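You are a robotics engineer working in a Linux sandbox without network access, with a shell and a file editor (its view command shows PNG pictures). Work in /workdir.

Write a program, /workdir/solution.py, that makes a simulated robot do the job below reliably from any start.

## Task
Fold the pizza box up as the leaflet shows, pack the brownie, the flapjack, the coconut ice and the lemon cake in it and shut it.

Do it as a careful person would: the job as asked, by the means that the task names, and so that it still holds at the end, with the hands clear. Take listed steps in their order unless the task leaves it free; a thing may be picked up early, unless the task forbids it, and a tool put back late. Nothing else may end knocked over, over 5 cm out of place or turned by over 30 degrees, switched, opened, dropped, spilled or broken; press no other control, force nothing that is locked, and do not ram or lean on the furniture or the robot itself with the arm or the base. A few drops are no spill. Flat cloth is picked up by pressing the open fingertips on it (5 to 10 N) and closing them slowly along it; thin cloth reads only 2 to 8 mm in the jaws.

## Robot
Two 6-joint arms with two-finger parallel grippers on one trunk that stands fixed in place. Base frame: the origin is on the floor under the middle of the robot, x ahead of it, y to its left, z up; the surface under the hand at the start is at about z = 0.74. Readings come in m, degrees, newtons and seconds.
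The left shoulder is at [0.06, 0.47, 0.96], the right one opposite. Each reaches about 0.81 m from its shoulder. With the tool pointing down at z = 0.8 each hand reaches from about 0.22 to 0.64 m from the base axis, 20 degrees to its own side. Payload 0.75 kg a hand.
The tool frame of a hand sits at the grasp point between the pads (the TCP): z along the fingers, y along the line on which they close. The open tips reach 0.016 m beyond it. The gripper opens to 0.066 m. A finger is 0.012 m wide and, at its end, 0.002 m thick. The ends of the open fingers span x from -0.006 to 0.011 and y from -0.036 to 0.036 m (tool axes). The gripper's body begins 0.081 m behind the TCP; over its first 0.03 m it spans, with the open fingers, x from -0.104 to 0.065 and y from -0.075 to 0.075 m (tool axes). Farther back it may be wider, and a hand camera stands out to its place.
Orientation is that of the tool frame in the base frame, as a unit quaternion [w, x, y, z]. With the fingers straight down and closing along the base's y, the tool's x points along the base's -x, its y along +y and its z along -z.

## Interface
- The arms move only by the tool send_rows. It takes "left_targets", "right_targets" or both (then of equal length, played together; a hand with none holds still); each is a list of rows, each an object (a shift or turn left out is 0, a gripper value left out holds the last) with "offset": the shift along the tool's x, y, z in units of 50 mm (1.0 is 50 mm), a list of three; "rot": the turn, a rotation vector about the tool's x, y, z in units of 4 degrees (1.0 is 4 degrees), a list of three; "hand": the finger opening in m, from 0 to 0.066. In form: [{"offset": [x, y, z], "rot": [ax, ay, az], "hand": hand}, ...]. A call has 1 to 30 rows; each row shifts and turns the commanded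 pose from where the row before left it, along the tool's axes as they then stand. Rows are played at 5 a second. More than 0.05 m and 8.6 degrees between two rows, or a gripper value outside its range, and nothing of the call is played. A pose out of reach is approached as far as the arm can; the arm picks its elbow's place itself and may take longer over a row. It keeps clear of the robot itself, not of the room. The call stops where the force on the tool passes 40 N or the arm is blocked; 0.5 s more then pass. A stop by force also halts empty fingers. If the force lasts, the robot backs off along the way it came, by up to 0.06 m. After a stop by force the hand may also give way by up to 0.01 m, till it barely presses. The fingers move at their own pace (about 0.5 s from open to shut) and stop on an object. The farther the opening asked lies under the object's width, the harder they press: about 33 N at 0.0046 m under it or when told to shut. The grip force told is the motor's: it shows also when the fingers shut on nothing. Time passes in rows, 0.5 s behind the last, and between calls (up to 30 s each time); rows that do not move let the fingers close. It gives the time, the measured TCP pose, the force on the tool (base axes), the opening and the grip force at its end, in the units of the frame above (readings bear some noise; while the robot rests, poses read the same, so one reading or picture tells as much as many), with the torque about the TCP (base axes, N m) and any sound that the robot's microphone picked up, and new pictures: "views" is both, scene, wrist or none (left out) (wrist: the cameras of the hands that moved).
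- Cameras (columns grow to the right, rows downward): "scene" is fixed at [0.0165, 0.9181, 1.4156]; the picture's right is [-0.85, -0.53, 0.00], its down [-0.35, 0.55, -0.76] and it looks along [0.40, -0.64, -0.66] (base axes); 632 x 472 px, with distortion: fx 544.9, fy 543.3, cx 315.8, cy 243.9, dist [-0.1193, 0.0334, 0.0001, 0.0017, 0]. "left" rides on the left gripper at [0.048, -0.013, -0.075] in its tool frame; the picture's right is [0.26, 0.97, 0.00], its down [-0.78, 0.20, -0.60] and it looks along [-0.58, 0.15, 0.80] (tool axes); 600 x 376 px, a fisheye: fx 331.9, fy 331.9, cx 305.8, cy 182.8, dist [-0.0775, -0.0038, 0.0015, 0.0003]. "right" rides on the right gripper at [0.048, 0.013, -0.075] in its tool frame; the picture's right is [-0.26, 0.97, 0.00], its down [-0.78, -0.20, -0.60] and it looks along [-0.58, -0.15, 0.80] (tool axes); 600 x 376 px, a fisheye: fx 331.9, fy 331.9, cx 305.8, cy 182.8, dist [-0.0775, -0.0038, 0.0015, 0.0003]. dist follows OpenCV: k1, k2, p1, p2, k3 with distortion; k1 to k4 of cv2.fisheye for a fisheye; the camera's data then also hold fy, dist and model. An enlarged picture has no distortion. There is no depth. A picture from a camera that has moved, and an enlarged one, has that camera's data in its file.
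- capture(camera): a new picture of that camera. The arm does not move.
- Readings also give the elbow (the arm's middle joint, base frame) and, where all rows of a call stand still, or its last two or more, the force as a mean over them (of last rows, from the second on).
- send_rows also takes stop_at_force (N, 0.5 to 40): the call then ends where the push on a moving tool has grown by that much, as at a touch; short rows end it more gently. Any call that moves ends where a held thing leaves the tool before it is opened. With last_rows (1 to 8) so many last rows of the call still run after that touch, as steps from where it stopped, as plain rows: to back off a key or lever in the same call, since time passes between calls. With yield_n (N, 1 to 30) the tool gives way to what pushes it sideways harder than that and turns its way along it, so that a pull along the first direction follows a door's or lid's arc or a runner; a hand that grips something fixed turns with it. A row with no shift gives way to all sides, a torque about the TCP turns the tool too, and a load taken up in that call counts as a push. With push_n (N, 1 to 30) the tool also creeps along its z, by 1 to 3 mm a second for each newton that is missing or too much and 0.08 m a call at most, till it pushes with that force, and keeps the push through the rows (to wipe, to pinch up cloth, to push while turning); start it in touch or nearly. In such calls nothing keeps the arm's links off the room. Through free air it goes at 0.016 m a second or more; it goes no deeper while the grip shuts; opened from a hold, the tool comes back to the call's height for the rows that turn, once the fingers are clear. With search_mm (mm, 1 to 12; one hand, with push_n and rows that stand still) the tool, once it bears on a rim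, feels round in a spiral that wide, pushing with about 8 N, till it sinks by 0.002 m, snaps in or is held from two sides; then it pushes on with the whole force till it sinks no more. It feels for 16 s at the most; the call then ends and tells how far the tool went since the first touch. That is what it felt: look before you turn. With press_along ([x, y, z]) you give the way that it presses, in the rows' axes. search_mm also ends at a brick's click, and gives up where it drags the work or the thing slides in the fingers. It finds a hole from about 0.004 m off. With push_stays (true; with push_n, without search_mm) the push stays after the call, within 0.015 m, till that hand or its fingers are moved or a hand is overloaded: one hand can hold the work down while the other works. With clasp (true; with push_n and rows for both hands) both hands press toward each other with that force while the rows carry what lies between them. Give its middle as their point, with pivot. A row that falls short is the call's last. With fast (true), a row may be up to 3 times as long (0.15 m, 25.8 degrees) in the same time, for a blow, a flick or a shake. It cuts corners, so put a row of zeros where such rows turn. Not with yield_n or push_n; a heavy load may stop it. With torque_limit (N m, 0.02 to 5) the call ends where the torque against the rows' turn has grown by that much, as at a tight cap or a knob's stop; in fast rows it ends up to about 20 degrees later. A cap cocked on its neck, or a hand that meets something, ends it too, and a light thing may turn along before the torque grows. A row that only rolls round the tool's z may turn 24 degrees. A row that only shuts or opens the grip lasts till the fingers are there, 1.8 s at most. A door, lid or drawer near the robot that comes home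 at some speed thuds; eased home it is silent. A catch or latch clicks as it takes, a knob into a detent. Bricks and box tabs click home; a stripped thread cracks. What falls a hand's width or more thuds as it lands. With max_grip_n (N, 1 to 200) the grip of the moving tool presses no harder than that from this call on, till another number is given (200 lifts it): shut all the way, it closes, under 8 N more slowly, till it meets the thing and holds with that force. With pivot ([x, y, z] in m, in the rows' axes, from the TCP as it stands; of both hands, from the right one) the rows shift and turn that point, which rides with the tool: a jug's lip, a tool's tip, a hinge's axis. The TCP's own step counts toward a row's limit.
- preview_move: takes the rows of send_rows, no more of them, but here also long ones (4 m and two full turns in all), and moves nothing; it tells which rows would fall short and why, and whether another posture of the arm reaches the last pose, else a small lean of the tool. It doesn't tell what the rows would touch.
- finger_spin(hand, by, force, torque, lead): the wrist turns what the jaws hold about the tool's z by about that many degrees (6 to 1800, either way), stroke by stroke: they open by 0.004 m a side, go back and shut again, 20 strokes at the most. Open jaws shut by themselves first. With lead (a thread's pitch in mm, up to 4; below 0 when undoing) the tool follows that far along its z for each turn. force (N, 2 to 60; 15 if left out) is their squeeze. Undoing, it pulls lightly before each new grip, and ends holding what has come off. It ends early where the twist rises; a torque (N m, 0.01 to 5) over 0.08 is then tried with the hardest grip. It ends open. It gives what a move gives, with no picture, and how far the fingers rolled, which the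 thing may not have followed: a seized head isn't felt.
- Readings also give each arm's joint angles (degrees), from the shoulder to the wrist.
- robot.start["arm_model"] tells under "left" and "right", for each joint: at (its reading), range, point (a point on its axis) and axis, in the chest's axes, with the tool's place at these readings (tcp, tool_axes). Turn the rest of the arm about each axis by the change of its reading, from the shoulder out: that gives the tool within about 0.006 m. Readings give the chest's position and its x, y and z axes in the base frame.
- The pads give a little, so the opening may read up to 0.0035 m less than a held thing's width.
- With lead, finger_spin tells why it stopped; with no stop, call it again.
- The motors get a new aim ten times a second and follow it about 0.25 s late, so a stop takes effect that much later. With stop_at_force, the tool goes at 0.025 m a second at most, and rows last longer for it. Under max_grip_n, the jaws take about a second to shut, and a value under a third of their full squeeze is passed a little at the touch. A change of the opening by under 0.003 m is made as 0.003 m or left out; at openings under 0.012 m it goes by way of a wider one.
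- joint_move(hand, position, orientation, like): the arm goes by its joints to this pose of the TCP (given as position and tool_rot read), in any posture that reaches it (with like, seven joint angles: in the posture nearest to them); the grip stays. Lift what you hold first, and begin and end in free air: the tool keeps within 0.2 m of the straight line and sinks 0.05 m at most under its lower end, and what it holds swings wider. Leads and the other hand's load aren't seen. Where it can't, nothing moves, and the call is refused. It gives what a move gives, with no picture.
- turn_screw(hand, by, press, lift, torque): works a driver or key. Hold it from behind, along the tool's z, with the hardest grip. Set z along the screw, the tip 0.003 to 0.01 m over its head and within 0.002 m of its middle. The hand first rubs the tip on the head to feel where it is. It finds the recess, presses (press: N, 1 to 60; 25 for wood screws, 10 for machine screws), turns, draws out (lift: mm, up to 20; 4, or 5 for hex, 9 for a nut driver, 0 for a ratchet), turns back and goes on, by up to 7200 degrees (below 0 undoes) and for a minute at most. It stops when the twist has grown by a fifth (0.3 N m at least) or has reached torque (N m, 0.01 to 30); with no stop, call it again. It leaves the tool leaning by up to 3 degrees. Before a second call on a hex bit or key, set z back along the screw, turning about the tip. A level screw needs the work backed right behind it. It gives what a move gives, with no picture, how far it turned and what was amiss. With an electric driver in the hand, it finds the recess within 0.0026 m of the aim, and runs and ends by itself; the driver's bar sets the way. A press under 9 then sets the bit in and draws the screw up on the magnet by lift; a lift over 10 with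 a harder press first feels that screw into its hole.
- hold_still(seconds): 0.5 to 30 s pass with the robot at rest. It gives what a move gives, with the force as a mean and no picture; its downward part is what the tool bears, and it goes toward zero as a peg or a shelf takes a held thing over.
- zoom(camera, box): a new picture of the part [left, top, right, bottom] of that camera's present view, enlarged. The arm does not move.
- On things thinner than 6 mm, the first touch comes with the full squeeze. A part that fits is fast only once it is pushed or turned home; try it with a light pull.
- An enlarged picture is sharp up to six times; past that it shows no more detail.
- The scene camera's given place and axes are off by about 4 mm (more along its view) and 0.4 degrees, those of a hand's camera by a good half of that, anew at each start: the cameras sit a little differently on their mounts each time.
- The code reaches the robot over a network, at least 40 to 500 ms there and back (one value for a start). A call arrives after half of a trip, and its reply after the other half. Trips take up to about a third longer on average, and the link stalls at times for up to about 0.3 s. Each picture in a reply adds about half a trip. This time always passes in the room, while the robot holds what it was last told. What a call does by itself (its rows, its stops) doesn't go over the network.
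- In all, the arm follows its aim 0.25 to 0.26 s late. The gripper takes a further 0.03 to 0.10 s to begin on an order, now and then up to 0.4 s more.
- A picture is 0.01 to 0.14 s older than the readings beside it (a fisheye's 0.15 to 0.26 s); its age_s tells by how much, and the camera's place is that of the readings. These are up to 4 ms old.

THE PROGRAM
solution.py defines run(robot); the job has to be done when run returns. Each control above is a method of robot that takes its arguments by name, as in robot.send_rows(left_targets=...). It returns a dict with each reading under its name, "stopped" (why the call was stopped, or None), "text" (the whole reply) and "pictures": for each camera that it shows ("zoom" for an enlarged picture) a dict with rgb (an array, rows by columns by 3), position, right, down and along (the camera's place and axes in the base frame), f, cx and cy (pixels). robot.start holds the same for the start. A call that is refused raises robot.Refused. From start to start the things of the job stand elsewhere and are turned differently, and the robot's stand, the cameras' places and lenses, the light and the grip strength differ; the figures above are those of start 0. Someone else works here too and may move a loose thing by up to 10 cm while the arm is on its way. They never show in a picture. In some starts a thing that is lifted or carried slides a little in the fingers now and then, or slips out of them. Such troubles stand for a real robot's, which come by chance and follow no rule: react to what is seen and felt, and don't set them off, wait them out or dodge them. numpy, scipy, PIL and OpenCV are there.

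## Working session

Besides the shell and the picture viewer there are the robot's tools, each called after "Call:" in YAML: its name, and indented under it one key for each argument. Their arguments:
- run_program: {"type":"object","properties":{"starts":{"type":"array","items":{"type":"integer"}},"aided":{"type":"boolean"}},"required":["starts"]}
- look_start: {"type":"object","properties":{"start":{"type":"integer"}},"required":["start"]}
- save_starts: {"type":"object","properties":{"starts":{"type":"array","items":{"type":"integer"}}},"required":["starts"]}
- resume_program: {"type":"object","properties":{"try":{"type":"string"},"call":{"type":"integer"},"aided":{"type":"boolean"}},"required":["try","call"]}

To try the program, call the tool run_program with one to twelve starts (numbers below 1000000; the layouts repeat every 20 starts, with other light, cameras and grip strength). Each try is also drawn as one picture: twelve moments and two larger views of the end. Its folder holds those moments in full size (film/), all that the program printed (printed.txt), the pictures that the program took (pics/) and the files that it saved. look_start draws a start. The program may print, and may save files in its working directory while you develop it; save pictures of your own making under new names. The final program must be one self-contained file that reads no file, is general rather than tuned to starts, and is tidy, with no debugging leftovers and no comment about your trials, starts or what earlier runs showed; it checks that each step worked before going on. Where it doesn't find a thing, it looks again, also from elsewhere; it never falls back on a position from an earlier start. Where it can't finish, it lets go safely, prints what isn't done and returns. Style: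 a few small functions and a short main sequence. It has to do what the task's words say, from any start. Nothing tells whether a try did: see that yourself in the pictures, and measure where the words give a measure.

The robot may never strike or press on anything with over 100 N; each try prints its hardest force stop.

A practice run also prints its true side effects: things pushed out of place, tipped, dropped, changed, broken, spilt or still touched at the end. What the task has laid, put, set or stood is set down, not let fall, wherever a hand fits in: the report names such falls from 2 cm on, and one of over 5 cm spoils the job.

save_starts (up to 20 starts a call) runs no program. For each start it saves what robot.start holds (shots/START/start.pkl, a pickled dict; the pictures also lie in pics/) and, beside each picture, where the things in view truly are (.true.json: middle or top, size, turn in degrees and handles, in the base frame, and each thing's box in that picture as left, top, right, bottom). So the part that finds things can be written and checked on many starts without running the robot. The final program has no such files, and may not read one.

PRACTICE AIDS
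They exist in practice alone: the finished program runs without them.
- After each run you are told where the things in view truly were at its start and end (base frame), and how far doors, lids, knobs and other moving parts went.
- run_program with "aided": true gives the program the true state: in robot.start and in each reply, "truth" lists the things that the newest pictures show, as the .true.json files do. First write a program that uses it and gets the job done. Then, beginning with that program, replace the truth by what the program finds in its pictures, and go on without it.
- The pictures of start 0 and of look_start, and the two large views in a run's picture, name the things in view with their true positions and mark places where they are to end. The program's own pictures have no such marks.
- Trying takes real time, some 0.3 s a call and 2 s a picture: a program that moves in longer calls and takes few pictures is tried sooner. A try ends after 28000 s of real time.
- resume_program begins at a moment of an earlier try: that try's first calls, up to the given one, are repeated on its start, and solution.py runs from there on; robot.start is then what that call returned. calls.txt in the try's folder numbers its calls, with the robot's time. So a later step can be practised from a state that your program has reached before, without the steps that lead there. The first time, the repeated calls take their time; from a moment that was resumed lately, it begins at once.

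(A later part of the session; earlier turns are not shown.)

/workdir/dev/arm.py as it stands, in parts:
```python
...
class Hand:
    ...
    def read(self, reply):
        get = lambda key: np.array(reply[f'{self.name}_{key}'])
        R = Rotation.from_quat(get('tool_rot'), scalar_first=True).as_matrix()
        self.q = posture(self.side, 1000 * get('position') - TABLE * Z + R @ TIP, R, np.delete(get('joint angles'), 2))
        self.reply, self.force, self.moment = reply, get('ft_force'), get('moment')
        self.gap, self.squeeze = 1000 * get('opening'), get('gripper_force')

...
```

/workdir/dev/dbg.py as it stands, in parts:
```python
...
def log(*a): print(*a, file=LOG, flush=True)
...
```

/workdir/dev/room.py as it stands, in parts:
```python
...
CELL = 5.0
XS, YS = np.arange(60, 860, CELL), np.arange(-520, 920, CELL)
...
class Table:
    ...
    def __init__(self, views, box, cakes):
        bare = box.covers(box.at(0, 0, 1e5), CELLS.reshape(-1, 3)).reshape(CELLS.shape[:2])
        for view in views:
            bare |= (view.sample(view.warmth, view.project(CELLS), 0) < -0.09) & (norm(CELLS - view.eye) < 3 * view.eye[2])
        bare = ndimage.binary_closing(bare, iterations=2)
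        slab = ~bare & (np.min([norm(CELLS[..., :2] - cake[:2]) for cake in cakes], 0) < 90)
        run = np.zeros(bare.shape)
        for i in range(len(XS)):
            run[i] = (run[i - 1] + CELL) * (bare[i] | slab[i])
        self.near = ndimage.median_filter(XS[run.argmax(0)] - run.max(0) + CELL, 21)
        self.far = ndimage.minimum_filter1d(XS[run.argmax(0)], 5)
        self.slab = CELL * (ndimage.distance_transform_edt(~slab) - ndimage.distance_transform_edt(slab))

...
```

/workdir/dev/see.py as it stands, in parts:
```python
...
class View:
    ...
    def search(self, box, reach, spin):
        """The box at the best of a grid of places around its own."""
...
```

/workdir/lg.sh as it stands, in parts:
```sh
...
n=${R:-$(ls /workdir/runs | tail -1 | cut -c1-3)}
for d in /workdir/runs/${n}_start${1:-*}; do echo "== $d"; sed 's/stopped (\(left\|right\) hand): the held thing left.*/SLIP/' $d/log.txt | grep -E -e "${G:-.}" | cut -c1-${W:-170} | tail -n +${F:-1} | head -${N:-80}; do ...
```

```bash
        slid = (self.crease - p + n * hand.gap / 2) @ self.out - self.inside
        wanted = press * Z + max(0, min(drag, 0.36 * hand.force[2]) - 0.3 * max(0, slid - 4)) * self.out
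        self.extra = np.clip(self.extra + (0.3, 0.3, 0.5) * (self.wanted - hand.force), (-7, -7, -8), (7, 7, 14))
        self.wanted, self.force = wanted, -wanted - self.extra
        self.lag = np.clip(self.lag + 0.5 * (self.lean - atan(n[2], n @ self.out)), -4, 4) * (lean > 5)
        self.lean = lean
        return hand.move(self.at(lean, gap, opening), step=8, max_grip_n=squeeze)

    def share(self):
        """The part of the press that the pinning fingertip bears."""
        hand = self.hand
        turning = 1000 * hand.moment @ np.cross(Z, self.out) + TIP[2] * hand.force @ self.out
        return 0.5 + turning / (hand.gap * max(hand.force[2], 5))

    def land(self):
        """Set both fingertips down, the outer one as low as it will go."""
        self.hand.travel(*self.at(0, OPEN, z=110)[:3])
        self.lean = -3.7 if self.rest < 4 else -2
        p, *rest = self.at(self.lean, OPEN, z=self.width * sin(self.rest) + 8)
        self.hand.move(*[(p + self.detour + z * Z, *rest) for z in (55, 0) if self.detour.any()], (p, *rest))
        self.hand.settle(2.5)
        way, self.force = self.at(self.lean, OPEN), -14 * Z
        self.hand.move(way, self.at(self.lean, OPEN), step=15)
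        while self.share() < 0.2 and self.lean < 0:
            self.step(20, 0, self.lean + 0.35, OPEN, OPEN, 6)

    def rise(self, lean):
        """The panel's angle less the hand's lean, while the panel's edge stays where it met the finger."""
        return np.degrees(np.arcsin(min(0.75, sin(self.rest) + self.inside / self.width * sin(lean))))

    def span(self, lean):
        return self.inside * cos(lean) + self.width * cos(self.rise(lean))

    def least(self, angle, lean):
        """The fingers' gap at which the panel stands at `angle`."""
        if angle - lean < 86:
            return self.inside * cos(lean) + self.width * cos(angle + 4 - lean)
        return self.inside * sin(angle) / sin(angle - lean)

    def angle(self):
        """How far the panel is folded, going by the fingers' gap."""
        angles = np.arange(self.lean, 175.0)
        return np.interp(-self.hand.gap, [-self.least(angle, self.lean) for angle in angles], angles)

    def pinched(self, angle):
        """Lean over with the panel's edge between the fingers; tells whether the edge stayed with them."""
        hand, firm = self.hand, np.interp(self.rest + 5 * self.rolled, (3, 4, 9), (1, 0.5, 0))
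        for lean in (self.lean + 0.7, 0, 2, 6, 10, 14, 19, 25, 31) if firm > 0.7 else (2, 8, 15, 22, 29, 36, 41, 45):
            hold = firm * np.interp(lean, (-3, 0, 2, 6, 19, 31), (0.1, 0.35, 0.75, 1, 1, 0.8))
            squeeze = 7.5 - lean / 10 + 11 * hold
            gap, least = hand.gap + self.span(lean) - self.span(self.lean), self.least(angle, lean) if lean > 9 else 0
            held = self.step(22 + 8.5 * firm, max(min(4, lean / 4), 12 * hold), lean,
                             max(least, gap - 0.5), max(least - 1, gap - 3 - squeeze / 4), squeeze)
            if not held or self.rise(lean) < 22 and hand.gap < gap - 2.5 - squeeze / 8 and lean > 2:
                return False
            self.reached = lean + self.rise(lean) + 2 if self.rise(lean) < 22 else self.angle()
            if self.reached > angle - 4:
                break
        return firm < 0.7

    def fold(self, angle):
        """Pinch the panel's edge, lean the hand and close it, till the panel is at `angle` or goes no farther."""
        hand, least = self.hand, self.least(angle, 45)
        self.land()
        self.step(20, 0, self.lean, 62, 60, 6)
        hand.grip(54, 6)
        if not self.pinched(angle):
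            return
        while self.reached < angle - 4 and self.rise(45) > 22:
            gap = hand.gap
            self.step(24, 4, 45, max(least, gap - 5), max(least - 2, gap - 7), 5 if gap > 0.75 * self.inside else 14)
            self.reached = self.angle()
            if hand.gap > gap - 1:
                return

    def leave(self):
        """Let the panel spring back while the card is still pinned, then lift off."""
        hand = self.hand
        self.force, self.lag = -14 * Z, 0
        hand.move(*[self.at(self.lean, hand.gap, hand.opening)] * 2)
        hand.move(self.at(self.lean, hand.gap + 3), self.at(self.lean / 2, OPEN), self.at(1, OPEN), step=12, max_grip_n=200)
        self.force = 0 * Z
        p, *rest = self.at(1, OPEN, z=4)
        hand.move((p, *rest), *[(p - 8 * self.rolled * self.out + z * Z, *rest) for z in (10, 100)])


def straddles(bench, name):
    leeway = LEEWAY.get(name.split()[-1], 0)
    return {(shift, twist): [(bench.left, Straddle(bench.left, bench.box, name, shift, twist).way())]
            for shift in (0, -leeway, leeway) for twist in (0, 1, -1)}


def crease(bench, name, enough, angle, dwell=0):
    """Fold a panel over to `angle`, pass by pass, till it rests at `enough` degrees or more."""
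    box, (_, (u, v), outward, _) = bench.box, PANELS[name]
    viewpoint = lambda out: (u + out * cos(outward), v + out * sin(outward), -90 * (outward % 180 == 0))

    def done():
        if 0 < box.folds[name] < 22:
            bench.look_over(*viewpoint(-110))
        bench.inspect(*viewpoint(10))
        return box.folds[name] >= enough

    def step():
        straddle = Straddle(bench.left, box, name, *bench.prepare(lambda: straddles(bench, name), *viewpoint(10)))
        with suppress(Stopped):
            straddle.fold(angle)
        rest = max(straddle.rest, springback(straddle.reached))
        box.expect(name, rest, 3 + 0.35 * (rest - straddle.rest))
        if dwell and straddle.reached > angle - 25:
            bench.robot.hold_still(seconds=dwell)
        straddle.leave()

    bench.persist(f'the {name} panel is not folded', done, step, 12)


def fold_sides(bench):
    room = lambda name: min(ENOUGH, bench.rooms(straddles(bench, name), bench.box.place[None]).max())
    for name in sorted(('far side', 'near side'), key=room, reverse=True):
        crease(bench, name, 75, 139, 15)


# ------------------------------------------------------------------ the ears and the front
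def pin_way(box, u, v, z):
    """The shut fingertips coming down on the box, their broad way across it."""
    return [(box.at(u, v, z + height), tool(box.place[2], 28, box.place[2] - 90), 0, FREE) for height in (45, 8, 1)]


def pin(hand, way, newtons):
    hand.travel(*way[0][:3])
    hand.move(way[1])
    hand.settle(2)
    hand.move(way[2], (*way[2][:3], push(-newtons * Z)))


def unpin(hand):
    p, R = hand.goal()
    hand.move((p, R, None, FREE), (p + 15 * Z, R, None, FREE), (p - 90 * R[:, 2], R, None, FREE))


def ear_way(box, name, folds, z=36):
    """One finger sweeps round an ear's crease, toward the other finger, which backs the side from outside."""
    su, sv = np.sign(PANELS[name][1])
    angles = (-25, 0, 25, 50, 75, 100, 125, 150, 175)
    inner = 86.5 - np.interp(folds, angles, (-24, -8, 10, 27, 38, 39, 30, 17, 4))
    outer = np.interp(folds, (-25, 0, 110, 150), (113, 108, 108, 91))
    along = 88.3 + np.interp(folds, angles, (42, 44, 43, 36, 23, 5, -13, -27, -35))
    return [(box.at(su * (a + b) / 2, sv * v, z), tool(box.place[2] + 90), min(OPEN, b - a), FREE)
            for a, b, v in zip(inner, outer, along)]


def sweep_ear(hand, box, name, angle):
    hand.travel(*ear_way(box, name, [-25], 80)[0][:3])
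    hand.move(*ear_way(box, name, [-25]))
    hand.move(*ear_way(box, name, np.linspace(-25, angle, 17)), step=8, max_grip_n=8)
    hand.robot.hold_still(seconds=3)
    hand.move(*ear_way(box, name, np.linspace(angle, 80, 6)), *ear_way(box, name, [80], 80), step=14, max_grip_n=200)
    box.expect(name, springback(angle), 6)


def fold_ears(bench, names, angle, u, v):
    """Sweep the ears in with the left hand while the right one pins the card at (u, v)."""
    box = bench.box
    ways = lambda: [(bench.right, pin_way(box, u, v, 3)), *[(bench.left, ear_way(box, name, (-25, 50, 110, 175))) for name in names]]

    def done():
        bench.inspect(0, v + 170)
        return min(box.folds[name] for name in names) > 65

    def step():
        bench.prepare(lambda: {0: ways()}, 0, v + 170)
        bench.left.travel(box.at(0, 130, 130), tool(box.place[2] + 90))
        pin(bench.right, pin_way(box, u, v, 3), 22)
        for name in names:
            sweep_ear(bench.left, box, name, angle)
        unpin(bench.right)

    bench.persist('the ears are not folded in', done, step, 3)


def roll_point(box, inner, z, gap, press=0):
    """The left hand across the front wall, with the finger inside the box at v = `inner`."""
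    return box.at(30, inner - gap / 2, z), tool(box.place[2], 11, box.place[2]), gap, push(-press * Z)


def roll_over(hand, box):
    """With the front wall half up, push the inner wall down over the ears and pinch the two walls together."""
    at = lambda *values: roll_point(box, *values)
    _, v, z = (box.point('inner', 0, -189) - box.at(0, 0)) @ box.axes()
    hand.travel(*at(v - 2, 108, 52)[:3])
    hand.move(at(v - 2, max(z, 64) + 8, 52), at(min(v + 8, -74), max(z, 66) - 6, 50), at(-74, 60, 48, 4), step=12)
    hand.move(at(-60, 54, 44, 10), at(-52, 53, 44, 14), step=6)
    for _ in range(4):
        hand.move(at(-56, 58, 42, 2), at(-58, 58, 40, 2), step=4)
        hand.move(at(-62, 44, 36, 5), at(-68, 36, 28, 10), step=5, max_grip_n=14)
        if hand.pose()[0][2] < 44:
            break
    hand.move(at(-76, 26, 19, 10), at(-82, 20, 11, 6), step=5, max_grip_n=14)
    hand.grip(0, 20)
    hand.move((*at(-83, 19, 10)[:2], None, push(-6 * Z)))
    hand.grip(0, 8)


def press_way(box):
    """The right hand's shut fingertips coming down on the front wall's top."""
    R = tool(box.place[2] + 90, 22, box.place[2] + 175)
    return [(box.at(-58, -84, z) - back * R[:, 2], R, 0, FREE) for z, back in ((110, 40), (66, 0), (56, 0))]


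def press_top(hand, box):
    """Press on the front wall's top, harder and harder, till both tabs have clicked into their slots."""
    hand.travel(*press_way(box)[0][:3])
    hand.look().follow(box, 0, 0)
    above, near, on = press_way(box)
    hand.move(near)
    hand.settle(1.5)
    clicks = 0
    with suppress(Stopped):
        for newtons in (8, 16, 22, 26, 30, 33, 36):
            hand.move((*on[:3], push(-newtons * Z)))
            clicks += hand.reply['text'].count('click')
            if clicks >= 2:
                break
    hand.move(near, above)
    return clicks >= 2


def lock_front(bench):
    box, left = bench.box, bench.left
    ways = lambda: [(bench.right, press_way(box)), (left, [roll_point(box, -90, 100, 52), roll_point(box, -82, 19, 11)])]

    def done():
        bench.inspect(0, -70)
        return box.folds['front'] > 82 and box.folds['top'] > 50

    def step():
        bench.prepare(lambda: {0: ways()}, 0, -70)
        roll_over(left, box)
        for name, fold in {'front': 90, 'top': 79, 'inner': 100, 'near side': 89, 'far side': 89,
                           'near front ear': 90, 'far front ear': 90}.items():
            box.expect(name, fold, 3)
        if not press_top(bench.right, box):
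            box.expect('front', 70, 15)
        left.grip(30, 200)
        left.go(box.at(30, -88, 115))

    bench.persist('the inner wall is not locked', done, step, 4)


EOF
cat > dev/lid.py <<'EOF'
# ------------------------------------------------------------------ the lid
def swung(box, angle, flap=None):
    """The box with its lid swung up and over by `angle`: first the back wall stands up, then the lid comes down."""
    return Box(box.place, {**box.folds, 'back': min(angle, 90), 'lid': max(angle - 90, 0), 'flap': flap or box.folds['flap']})


def astride(box, tip, lean, gap, which, opening, load=FREE):
    """The waypoint that has the finger toward the lid (which = 1) or the front (-1) at `tip`, leaning toward the lid."""
    R = tool(box.place[2], lean, box.place[2] + 90)
    return tip - which * R[:, 1] * gap / 2, R, opening, load


def lift_point(box, angle, depth=26, opening=0, pull=0):
    """The hand on the flap's faces, with the lid lifted to `angle`."""
    flap = box.folds['flap']
    tip = swung(box, angle, min(flap, 126 - angle)).point('flap', 0, 316 + depth)
    return astride(box, tip, max(-36, 90 - flap - angle), 0, 0, opening, push(pull * box.axes() @ vec(0, cos(angle), sin(angle))))


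def raise_lid(bench):
    """Lift the lid by its flap, with the box pinned, so that the back wall's crease holds it off the table."""
    box, left = bench.box, bench.left
    ways = lambda: [(bench.right, pin_way(box, -86.5, -50, 53)), (left, [lift_point(box, angle) for angle in (0, 30, 60, 85, 106)])]

    def done():
        bench.inspect(0, 230)
        return box.folds['back'] + box.folds['lid'] > 27

    def step():
        bench.prepare(lambda: {0: ways()}, 0, 230)
        start = box.folds['back']
        left.travel(*lift_point(box, start, 110, 34)[:3])
        pin(bench.right, pin_way(box, -86.5, -50, 53), 16)
        left.move(lift_point(box, start, 26, 34))
        left.grip(0, 20)
        box.expect('back', 38, 12)
        box.expect('lid', 0, 4)
        for angle in np.linspace(start, 106, 12)[1:]:
            left.move(lift_point(box, angle, pull=3), step=25)
        bench.robot.hold_still(seconds=10)
        left.move(*[lift_point(box, angle) for angle in (95, 80, 65, 52)], step=25)
        left.grip(40, 200)
        left.move(lift_point(box, 52, 90, 40))
        unpin(bench.right)

    bench.persist('the lid is not raised', done, step, 3)


def push_way(box, angles):
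    """The left hand's shut fingertips on the lid's outer face, sliding toward its crease as it comes down."""
    return [astride(box, swung(box, angle).point('lid', 0, 143 + np.interp(angle, (130, 155), (146, 75)), 0), 33, 4, -1, 0)
            for angle in angles]


def backstop_way(box):
    """From the lid round to behind the back wall."""
    return [(box.at(0, v, z), tool(box.place[2], 28, box.place[2] + 90), 0, FREE) for v, z in ((40, 100), (120, 80), (115, 32), (95, 32))]


def tuck_point(box, angle, reach, depth, z=0, newtons=0):
    """The right hand with one fingertip on the lid and the other `reach` from its crease, `depth` below its top."""
    gap = min(OPEN, depth / sin(205 - angle))
    tip = swung(box, angle).point('lid', 0, 143 + reach - gap * cos(205 - angle), 0) + z * Z
    return astride(box, tip, -25, gap, 1, gap, push(box.axes() @ vec(0, newtons, 0)))


def push_lid(hand, box):
    """Swing the lid over from behind till its flap hangs just before the front wall."""
    start = np.clip(box.folds['back'] + box.folds['lid'] - 25, 20, 120)
    way = push_way(box, (*np.arange(start, 131, 10), 140, 148, 155, 159))
    hand.travel(way[0][0] + box.axes() @ vec(0, 75, 0), way[0][1], 0)
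    hand.move(*way, step=14)
    for name, fold in (('back', 90), ('lid', 70)):
        box.expect(name, fold, 5)


def tuck(hand, other, box):
    """Take the lid over, bend its flap in behind the front wall with the other hand as a backstop, and press it shut."""
    at = lambda *values: tuck_point(box, *values)
    hand.travel(*at(161, 212, 30, 60)[:3], height=160)
    hand.look().follow(box, 0, 0)
    hand.move(at(161, 212, 30, 45), at(161, 212, 30, 6))
    hand.settle(1.5)
    hand.move(at(161, 202, 30, 2), at(161, 186, 30, 0, 1), step=5, max_grip_n=12)
    other.move(*backstop_way(box)[:-1])
    other.move(backstop_way(box)[-1], step=8)
    for values in ((161, 178, 31, 0, 1), (161, 170, 32, 0, 1), (161, 165, 32, 0, 1.5), (164, 165, 32, 0, 1.5),
                   (167, 165, 31, 0, 1.5), (170, 165, 30, 0, 1.5)):
        hand.move(at(*values), step=4)
    for values in ((170, 178, 28), (171, 190, 24), (174, 205, 20), (178, 210, 20), (180, 210, 20), (182, 210, 20)):
        hand.move(at(*values), step=5)
    hand.robot.hold_still(seconds=5)
    hand.move(at(180, 210, 20, 10), at(180, 210, 20, 100))
    other.go(other.goal()[0] + box.axes() @ vec(0, 40, 80))


def shut_lid(bench):
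    box = bench.box
    ways = lambda: [(bench.left, push_way(box, (20, 60, 100, 130, 159)) + backstop_way(box)),
                    (bench.right, [tuck_point(box, 161, 212, 30, 60), tuck_point(box, 161, 165, 32), tuck_point(box, 180, 210, 20)])]

    def done():
        bench.inspect(0, 40, 0)
        return box.folds['back'] + box.folds['lid'] > 175

    def step():
        bench.prepare(lambda: {0: ways()}, 0, 40, 0)
        push_lid(bench.left, box)
        tuck(bench.right, bench.left, box)
        box.expect('lid', 90, 25)
        box.expect('flap', 90, 15)
        bench.left.height = 290

    bench.persist('the lid is not shut', done, step, 3)


EOF
cat > dev/pack.py <<'EOF'
# ------------------------------------------------------------------ the cakes
SLOTS = {'brownie': (31, 32), 'flapjack': (-31, 32), 'coconut ice': (31, -28), 'lemon cake': (-31, -28)}


def survey(bench):
    """Calibrate the arms on the flat blank, find the cakes and map the table."""
    bench.right.park()
    bench.box, views = calibrate([bench.left, bench.right])
    for x, y, yaw in ((330, -170, 0), (400, -300, 60), (420, -100, -70)):
        bench.right.travel(vec(x, y, 220), tool(yaw), OPEN)
        views.append(bench.right.look())
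    for view in views:
        view.place_camera()
    bench.cakes = find_cakes(views[-3:])
    bench.table = Table(views, bench.box, bench.cakes.values())


def cake_grips(cake, lean):
    """The four ways to stand at a cake at (x, y, z, yaw) with the fingers on two of its faces."""
    return [[(cake[:3] + z * Z, tool(yaw, lean, yaw + 180), OPEN, FREE) for z in (60, 0)] for yaw in cake[3] + vec(90, 0, 180, -90)]


def pack_cake(bench, name):
    box = bench.box
    slot = lambda: np.r_[box.at(*SLOTS[name], 14), box.place[2]]
    picks = lambda hand, lean: {i: [(hand, way)] for i, way in enumerate(cake_grips(bench.cakes[name], lean))}
    styles = [(hand, lean) for hand in (bench.right, bench.left) for lean in (24, 12, 30)]
    reach = [bench.rooms(picks(*style), box.place[None]).max() for style in styles]
    styles = [style for style, room in zip(styles, reach) if room >= min(ENOUGH, max(reach))]
    bench.inspect(0, 60)
    hand, lean, i = bench.prepare(lambda: {(hand, lean, i): [(hand, way)] for hand, lean in styles for i, way in enumerate(cake_grips(slot(), lean))}, 0, 60)
    (bench.left if hand is bench.right else bench.right).park()
    put = cake_grips(slot(), lean)[i]
    take = cake_grips(bench.cakes[name], lean)[bench.choose(picks(hand, lean))]
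    hand.travel(*take[0][:3])
    bench.cakes[name] = find_cakes([hand.look()])[name]
    p, R = bench.cakes[name][:3], take[1][1]
    hand.go(p + 28 * Z, R)
    hand.settle(2)
    hand.go(p, R, step=12)
    hand.grip(36, 4)
    bench.robot.hold_still(seconds=0.6)
    hand.travel(put[1][0] + 26 * Z, put[1][1], height=78)
    hand.settle(2)
    hand.go(put[1][0] + Z, step=8)
    hand.grip(56, 200)
    hand.go(put[0][0] + 10 * Z)
    hand.look()


EOF
cat > dev/main.py <<'EOF'
# ------------------------------------------------------------------ the job
def fold_all_ears(bench):
    fold_ears(bench, ('near back ear', 'far back ear'), 175, 0, -70)
    fold_ears(bench, ('near front ear',), 150, 40, -183)
    fold_ears(bench, ('far front ear',), 150, -40, -183)


def fold_front(bench):
    crease(bench, 'inner', 80, 170, 10)
    crease(bench, 'front', 44, 94, 15)


def fold_lid(bench):
    crease(bench, 'far wing', 81, 160)
    crease(bench, 'near wing', 81, 160)
    crease(bench, 'flap', 50, 110)


def pack(bench):
    for name in SLOTS:
        pack_cake(bench, name)


STEPS = (survey, fold_sides, fold_all_ears, fold_front, lock_front, fold_lid, raise_lid, pack, shut_lid)


def run(robot):
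    bench = Bench(robot)
    try:
        for step in STEPS:
            step(bench)
    except (Trouble, robot.Refused) as trouble:
        print(f'Not done: {trouble}')
    for hand in (bench.right, bench.left):
        with suppress(Trouble, robot.Refused):
            hand.retreat()
            hand.park()
EOF
cat > dev/dbg.py <<'EOF'

import pickle, time, os, glob, traceback
np.set_printoptions(suppress=True, linewidth=200, precision=1)
LOG = open('log.txt', 'w')
START = int(re.findall(r'start(\d+)', os.getcwd())[0])
TRUE = {'left side': 'near side', 'right side': 'far side', 'left front ear': 'near front ear', 'right front ear': 'far front ear', 'left back ear': 'near back ear',
        'right back ear': 'far back ear', 'front wall': 'front', 'wall top': 'top', 'inner wall': 'inner', 'back wall': 'back', 'lid': 'lid', 'left lid wing': 'near wing',
        'right lid wing': 'far wing', 'lid flap': 'flap'}
SHORT = {'near side': 'NS', 'far side': 'FS', 'near front ear': 'nf', 'far front ear': 'ff', 'near back ear': 'nb', 'far back ear': 'fb', 'front': 'F', 'top': 'T', 'inner': 'I',
         'back': 'B', 'lid': 'lid', 'near wing': 'nw', 'far wing': 'fw', 'flap': 'fl', 'floor': ''}
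KNOWN, SHOWN, LAST, CALLS, VERBOSE, CLOCK = {}, {}, {}, [0], [True], [0]
def log(*a): print(*a, file=LOG, flush=True)
def truth(reply):
    T = {t['name'].replace('pizza box ', ''): t for t in reply.get('truth', [])}
    for k in ('brownie', 'flapjack', 'coconut ice', 'lemon cake', 'square cake slab'):
        if k in T and k in LAST and norm(np.subtract(T[k]['centre'], LAST[k]['centre'])) > 0.012 and T[k]['centre'][2] < 0.765: log('  MOVED', k, LAST[k]['centre'], T[k]['centre'], T[k]['yaw'], T[k]['tilt'])
    LAST.update(T)
    KNOWN.update({TRUE[k]: t['now'] for k, t in T.items() if k in TRUE})
    return T
def true_box():
    b = LAST.get('pizza box')
    return b and Box([b['centre'][0] * 1000, b['centre'][1] * 1000, b['yaw']], {**dict.fromkeys(NAMES, 0.0), **KNOWN})
def angles(reply):
    T = truth(reply); s = ''
    for k, v in KNOWN.items():
        if abs(v - SHOWN.get(k, 0)) > 1.5: s += f' {SHORT[k]}={v:.0f}'; SHOWN[k] = v
    if 'pizza box' in T:
        b = T['pizza box']; t = f' [{b["centre"][0]*1000:.0f},{b["centre"][1]*1000:.0f},{b["yaw"]:.0f}' + (f' tilt{b["tilt"]}]' if b['tilt'] else ']')
        if t != SHOWN.get('box'): s += t; SHOWN['box'] = t
    return s
def ints(v): return ','.join(f'{round(x)}' for x in v)
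def trace(h):
    (p, R), (g, G) = h.pose(), h.goal(); r = h.reply
    words = [l[:100] for l in r['text'].split('\n') if any(w in l for w in ('sound', 'heard', 'click', 'thud', 'clear of'))]
    log(f'{h.name[0]}#{CALLS[0]} @{ints(g)} e{ints(p - g)} F{ints(h.force)} M{ints(100 * np.array(r[h.name + "_moment"])[:2])} a{ints(10 * rotvec(R @ G.T)[:2])} g{h.gap:.1f}/{h.squeeze:.0f}{angles(r)}', *words)
class Counted:
    def __init__(s, robot): s.robot, s.start, s.Refused = robot, robot.start, robot.Refused
    def __getattr__(s, k):
        f = getattr(s.robot, k)
        def call(**o):
            CALLS[0] += 1
            try: r = f(**o)
            except s.Refused as e: log('  REFUSED', k, str(e)[:200]); raise
            truth(r); CLOCK[0] = r.get('t', CLOCK[0])
            if r.get('stopped'): log('  STOP', CALLS[0], r['stopped'][:90])
            if 'out of reach' in r.get('text', ''): log('  REACH', CALLS[0], [l[60:260] for l in r['text'].split('\n') if 'reach' in l])
            if 'heard' in r.get('text', ''): log('  HEARD', CALLS[0], [l[:80] for l in r['text'].split('\n') if 'heard' in l])
            return r
        return call
def wrap(owner, name):
    """Decorator: f(original, *args) replaces owner.name."""
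    def deco(f):
        if owner is None: old = globals()[name]; globals()[name] = lambda *a, **k: f(old, *a, **k)
        else: old = getattr(owner, name); setattr(owner, name, lambda *a, **k: f(old, *a, **k))
    return deco
@wrap(Hand, 'play')
def _(old, self, steps, **o):
    try: return old(self, steps, **o)
    except Stopped as e: log('  STOPPED', e); raise
    finally: trace(self)
@wrap(Hand, 'look')
def _(old, self):
    v = old(self); v.call = CALLS[0]
    pickle.dump(dict(picture=v.picture, name=self.name, q=v.q, mount=self.mount, offsets=self.offsets, mount_error=self.mount_error, t=self.reply['t'], gap=self.gap,
                     truth=dict(LAST), known=dict(KNOWN), box=BENCH and BENCH[0].box and vars(BENCH[0].box)), open(f'view{CALLS[0]:04d}.pkl', 'wb'))
    return v
@wrap(View, 'follow')
def _(old, self, box, *a):
    ok, t = old(self, box, *a), true_box()
    folds = ' '.join(f'{SHORT[k]}={t.folds[k]:.0f}' + (f'({box.folds[k] - t.folds[k]:+.0f})' if abs(box.folds[k] - t.folds[k]) > 3.5 else '') for k in NAMES if abs(t.folds[k]) > 1 or abs(box.folds[k]) > 1) if t else \
        ' '.join(f'{SHORT[k]}={box.folds[k]:.0f}' for k in box.doubts)
    log('  seen' if ok else '  UNSEEN', self.call, f'[{ints((t or box).place)}] e{ints(box.place - (t or box).place)}', 'n' + ints(self.agreement(box)), folds)
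    return ok
@wrap(Straddle, 'leave')
def _(old, self): log('  reached', round(self.reached), 'from', round(self.rest)); old(self)
@wrap(Bench, 'carry')
def _(old, self, way, place): log('  carry', ints(place)); old(self, way, place)
@wrap(Bench, 'prepare')
def _(old, self, options, *a):
    key = old(self, options, *a); here = self.box.place[None]
    log('  room', round(self.rooms(options(), here).max()), round(self.box_room(here)[0]), str([getattr(k, 'name', k) for k in key]).replace(' ', '') if key else ''); return key
@wrap(None, 'crease')
def _(old, bench, name, *a): log('--', name); old(bench, name, *a)
@wrap(None, 'adjust')
def _(old, hands, box, sightings):
    m = old(hands, box, sightings); ADJ[:] = [s[-1] for s in sightings], m; return m
@wrap(None, 'calibrate')
def _(old, hands):
    try: box, views = old(hands)
    finally: log('  cal', ints(ADJ[0]), ints(ADJ[1]), hands[0].offsets, hands[1].offsets)
    if true_box(): log('  cal place', box.place - true_box().place)
    return box, views
ADJ, BENCH = [], []
def snap(robot, cam='scene'): robot.capture(camera=cam)
def save(name, bench):
    """Checkpoint for resume_program."""
    state = dict(hands=[{k: v for k, v in vars(h).items() if k not in ('robot', 'reply')} for h in (bench.left, bench.right)], known=KNOWN, last=LAST, calls=CALLS[0],
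                 box=vars(bench.box), table=vars(bench.table), cakes=bench.cakes)
    pickle.dump(state, open(f'ck_{name}.pkl', 'wb')); log('CKPT', name, CALLS[0], f't{CLOCK[0]:.0f}')
def made(cls, d):
    o = cls.__new__(cls); vars(o).update(d); return o
def load(robot, file):
    s = pickle.load(open(file, 'rb'))
    left, right = (made(Hand, {**d, 'robot': robot, 'reply': robot.start}) for d in s['hands'])
    KNOWN.update(s['known']); LAST.update(s['last']); CALLS[0] = s['calls']
    return made(Bench, dict(robot=robot, left=left, right=right, box=made(Box, s['box']), table=made(Table, s['table']), cakes=s['cakes']))
def run(robot):
    robot, names = Counted(robot), [f.__name__ for f in STEPS]
    truth(robot.start)
    if robot.start['t'] > 0:
        tag = open('/workdir/dev/resume.txt').read().split()
        bench, names = load(robot, glob.glob(f'/workdir/runs/{tag[0]}_start{START}/ck_{tag[1]}.pkl')[0]), tag[2:] or names[names.index(tag[1]) + 1:]
    else:
        bench, names = Bench(robot), names[:names.index(UPTO) + 1]
    BENCH.append(bench)
    try:
        for name in names:
            log('---', name)
            globals()[name](bench)
            save(name, bench)
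    except Exception as e:
        log('TROUBLE', repr(e), '' if isinstance(e, Trouble) else traceback.format_exc())
    for hand in (bench.right, bench.left):
        with suppress(Trouble, robot.Refused):
            hand.retreat()
            hand.park()
EOF
cat > dev/e1.py <<'EOF'
UPTO = 'fold_sides'
def find_cakes(views):
    if any(n not in LAST for n in SLOTS): snap(views[0].hand.robot)
    return {n: vec(1000 * LAST[n]['centre'][0], 1000 * LAST[n]['centre'][1], 19, LAST[n]['yaw']) for n in SLOTS}
EOF
cat > mk.sh <<'EOF'
#!/bin/bash
# mk.sh [extra dev files]: the program, plus e.g. "dbg e1"
cd /workdir; out=""; for f in arm see cal room ops lid pack main "$@"; do out="$out dev/$f.py"; done; cat $out > solution.py; python3 -m py_compile solution.py; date
EOF
cat > tmp/lib.py <<'EOF'
import sys,glob,pickle,os,json
for f in ('arm','see','cal','room','ops','lid','pack','main'): exec(open(f'/workdir/dev/{f}.py').read())
sys.path.insert(0,'/workdir/tmp'); from viz import sheet
np.set_printoptions(suppress=True, linewidth=200, precision=1)
def made(cls, d):
    o = cls.__new__(cls); vars(o).update(d); return o
def loadview(f,hands=None):
    d=pickle.load(open(f,'rb')); h=made(Hand,{**d,'side':1 if d['name']=='left' else -1})
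    if hands: h.offsets,h.mount_error=hands[h.side<0].offsets,hands[h.side<0].mount_error
    v=View(d['picture'],h); b=d['truth'].get('pizza box')
    t=Box([b['centre'][0]*1000,b['centre'][1]*1000,b['yaw']],{**dict.fromkeys(NAMES,0.0),**d['known']}) if b else None
    return v,t,d
def loadbench(f):
    s=pickle.load(open(f,'rb')); L,R=(made(Hand,d) for d in s['hands'])
    return made(Bench,dict(left=L,right=R,box=made(Box,s['box']),table=made(Table,s['table']),cakes=s['cakes']))
def ints(v): return ','.join(f'{round(x)}' for x in v)
SH={'near side': 'NS', 'far side': 'FS', 'near front ear': 'nf', 'far front ear': 'ff', 'near back ear': 'nb', 'far back ear': 'fb', 'front': 'F', 'top': 'T', 'inner': 'I','back': 'B', 'lid': 'lid', 'near wing': 'nw', 'far wing': 'fw', 'flap': 'fl', 'floor': ''}
EOF
cat > tmp/t2.py <<'EOF'
exec(open('/workdir/tmp/lib.py').read())
import time
fs=sorted(glob.glob('/workdir/runs/019_start58/view*.pkl'))[:16]
last=[pickle.load(open(f,'rb')) for f in (sorted(glob.glob('/workdir/runs/019_start58/view*.pkl'))[-1],fs[-1])]
H=[made(Hand,{**d,'side':s}) for d,s in zip(last,(1,-1))]
V=[loadview(f,H) for f in fs]; box=V[0][1]; T=V[-1][2]['truth']
cakes={n:vec(1000*T[n]['centre'][0],1000*T[n]['centre'][1],19,T[n]['yaw']) for n in SLOTS}
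t=time.time(); tab=Table([v[0] for v in V],box,cakes.values()); print(time.time()-t)
print(YS[::12]);print(tab.near[::12]);print(tab.far[::12])
b=made(Bench,dict(left=H[0],right=H[1],box=box,table=tab,cakes=cakes))
def carry(self,way,place): print(' carry',ints(place),ints(way[0][0])); self.box.place=place.copy()
Bench.carry=carry
for n in ('far side','near side'):
    t=time.time(); print(n,b.rooms(straddles(b,n),box.place[None]).T,b.box_room(box.place[None])); b.arrange(straddles(b,n)); print(time.time()-t); box.folds[n]=80
box.place=vec(330,200,10); t=time.time(); b.arrange(straddles(b,n)); print(time.time()-t)
v,t0,d=V[1]; bb=Box(t0.place+(30,-20,5)); bb.folds['far side']=bb.folds['near side']=0; bb.expect('far side',20,10); t=time.time(); print(v.follow(bb),bb.place,bb.folds['far side'],bb.doubts,time.time()-t)
EOF
python3 tmp/t2.py; ./mk.sh dbg e1
```

```text
0.16315698623657227
[-520. -460. -400. -340. -280. -220. -160. -100.  -40.   20.   80.  140.  200.  260.  320.  380.  440.  500.  560.  620.  680.  740.  800.  860.]
[ 65.  65.  65. 370. 325. 305. 285. 275. 280. 275. 265. 260. 250. 240. 240. 240. 240. 265. 250. 250. 245. 245. 245.  65.]
[ 60.  60.  60. 570. 645. 810. 820. 840. 685. 685. 690. 695. 700. 705. 710. 715. 845. 845. 835. 830. 790. 500.  60.  60.]
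far side [[20.  19.5  1.5 14.7 14.2  0.7 17.  16.5 -6.5]] [51.9]
0.05389857292175293
near side [[-4.7 -5.2 -5.7 -8.3 -8.8 -9.3  4.4  3.9  3.4]] [51.9]
0.052320003509521484
 carry 390,188,0 420,216,30
1.737051248550415
True [394.1 191.3   2.5] -0.643641090617463 {'far side': np.float64(3.5)} 0.4484367370605469
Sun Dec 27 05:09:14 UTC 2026
```

```bash
cd /workdir; python3 - <<'EOF'
s=open('dev/room.py').read()
s=s.replace('''        self.near = ndimage.median_filter(XS[run.argmax(0)] - run.max(0) + CELL, 21)
        self.far = ndimage.minimum_filter1d(XS[run.argmax(0)], 5)
''','''        rows = run.max(0) > 200
        near, far = (np.interp(YS, YS[rows], (XS[run.argmax(0)] - k * (run.max(0) - CELL))[rows]) for k in (1, 0))
        self.near, self.far = ndimage.median_filter(near, 21), ndimage.minimum_filter1d(far, 5)
''')
open('dev/room.py','w').write(s)
EOF
sed -i "s/^UPTO.*/UPTO = 'shut_lid'/" dev/e1.py; python3 tmp/t2.py | head -4; ./mk.sh dbg e1
cat > sum.sh <<'EOF'
#!/usr/bin/env python3
"""sum.sh [starts...] (env R run, S first stage regex, V=1 verbose): compact summary of a run's logs"""
import sys,re,os,glob
run=os.environ.get('R') or sorted(os.listdir('/workdir/runs'))[-1][:3]
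for d in sorted(glob.glob(f'/workdir/runs/{run}_start*'),key=lambda d:int(d.split('start')[1])):
    n=d.split('start')[1]
    if sys.argv[1:] and n not in sys.argv[1:]: continue
    out,old,on,place=f'\n#{n}',{},not os.environ.get('S'),None
    for l in open(d+'/log.txt'):
        l=l.strip(); add=''
        if l.startswith('---'):
            if os.environ.get('S') and re.search(os.environ['S'],l): on=True
            if os.environ.get('E') and re.search(os.environ['E'],l): on=False
            add='\n '+l[4:].replace('fold_','')+':'
        elif l.startswith('--'): add=' |'
        elif l.startswith(('seen','UNSEEN')):
            m=re.search(r'(\d+) \[(.*?)\] e(\S+) n(\S+) ?(.*)',l); p=[int(x) for x in m[2].split(',')]; e=[int(x) for x in m[3].split(',')]
            if l[0]=='U': add+=f' UNSEEN{m[1]}({m[4]})'
            if not place or max(abs(a-b) for a,b in zip(p,place))>12: add+=f' [{m[2]}]'
            place=p
            if max(abs(e[0]),abs(e[1]),2*abs(e[2]))>4 and l[0]=='s': add+=f' e{m[3]}'
            for k,v,err in re.findall(r'(\w+)=(-?\d+)(?:\((\S+)\))?',m[5]):
                v,err=int(v),int(err or 0); o=old.get(k,(0,0))
                if abs(v-o[0])>(2 if v<10 else 6) or abs(err)>7 and abs(err-o[1])>5: add+=f' {k}={v}'+(f'({err:+})' if err else ''); old[k]=v,err
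        elif l.startswith('STOP '): add=' STOP'+(re.findall(r'at (\d+) N',l) or ['slip'])[0]
        elif l.startswith('STOPPED'): add=' NOREACH' if 'reach' in l else ''
        elif l.startswith('REACH'): add=' GUARD'+l.split()[1]
        elif l.startswith('HEARD'): add=' '+re.search(r'heard: ([^\'"]*)',l)[1]
        elif l.startswith('reached'): add=' r'+l.split()[1]
        elif l.startswith('room'): w=l.split(); add=f' room{w[1]},{w[2]}' if min(int(w[1]),int(w[2]))<2 else ''
        elif l.startswith('carry'): add=' >'
        elif l.startswith('CKPT'): add=' @'+l.split()[2]
        elif l.startswith('cal place'): add=' '+l[10:]
        elif l.startswith(('TROUBLE','MOVED','REFUSED','cake','File','Error')): add=' '+l[:150]
        if on or l.startswith('TROUBLE'): out+=add
    print(out,end='')
print()
EOF
```

```text
0.26081085205078125
[-520. -460. -400. -340. -280. -220. -160. -100.  -40.   20.   80.  140.  200.  260.  320.  380.  440.  500.  560.  620.  680.  740.  800.  860.]
[370. 370. 370. 370. 325. 305. 285. 275. 280. 275. 265. 260. 250. 240. 240. 240. 240. 265. 250. 250. 245. 245. 250. 250.]
[575. 575. 575. 575. 645. 810. 820. 840. 685. 685. 690. 695. 700. 705. 710. 715. 845. 845. 835. 830. 790. 500. 505. 505.]
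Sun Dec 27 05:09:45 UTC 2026
```

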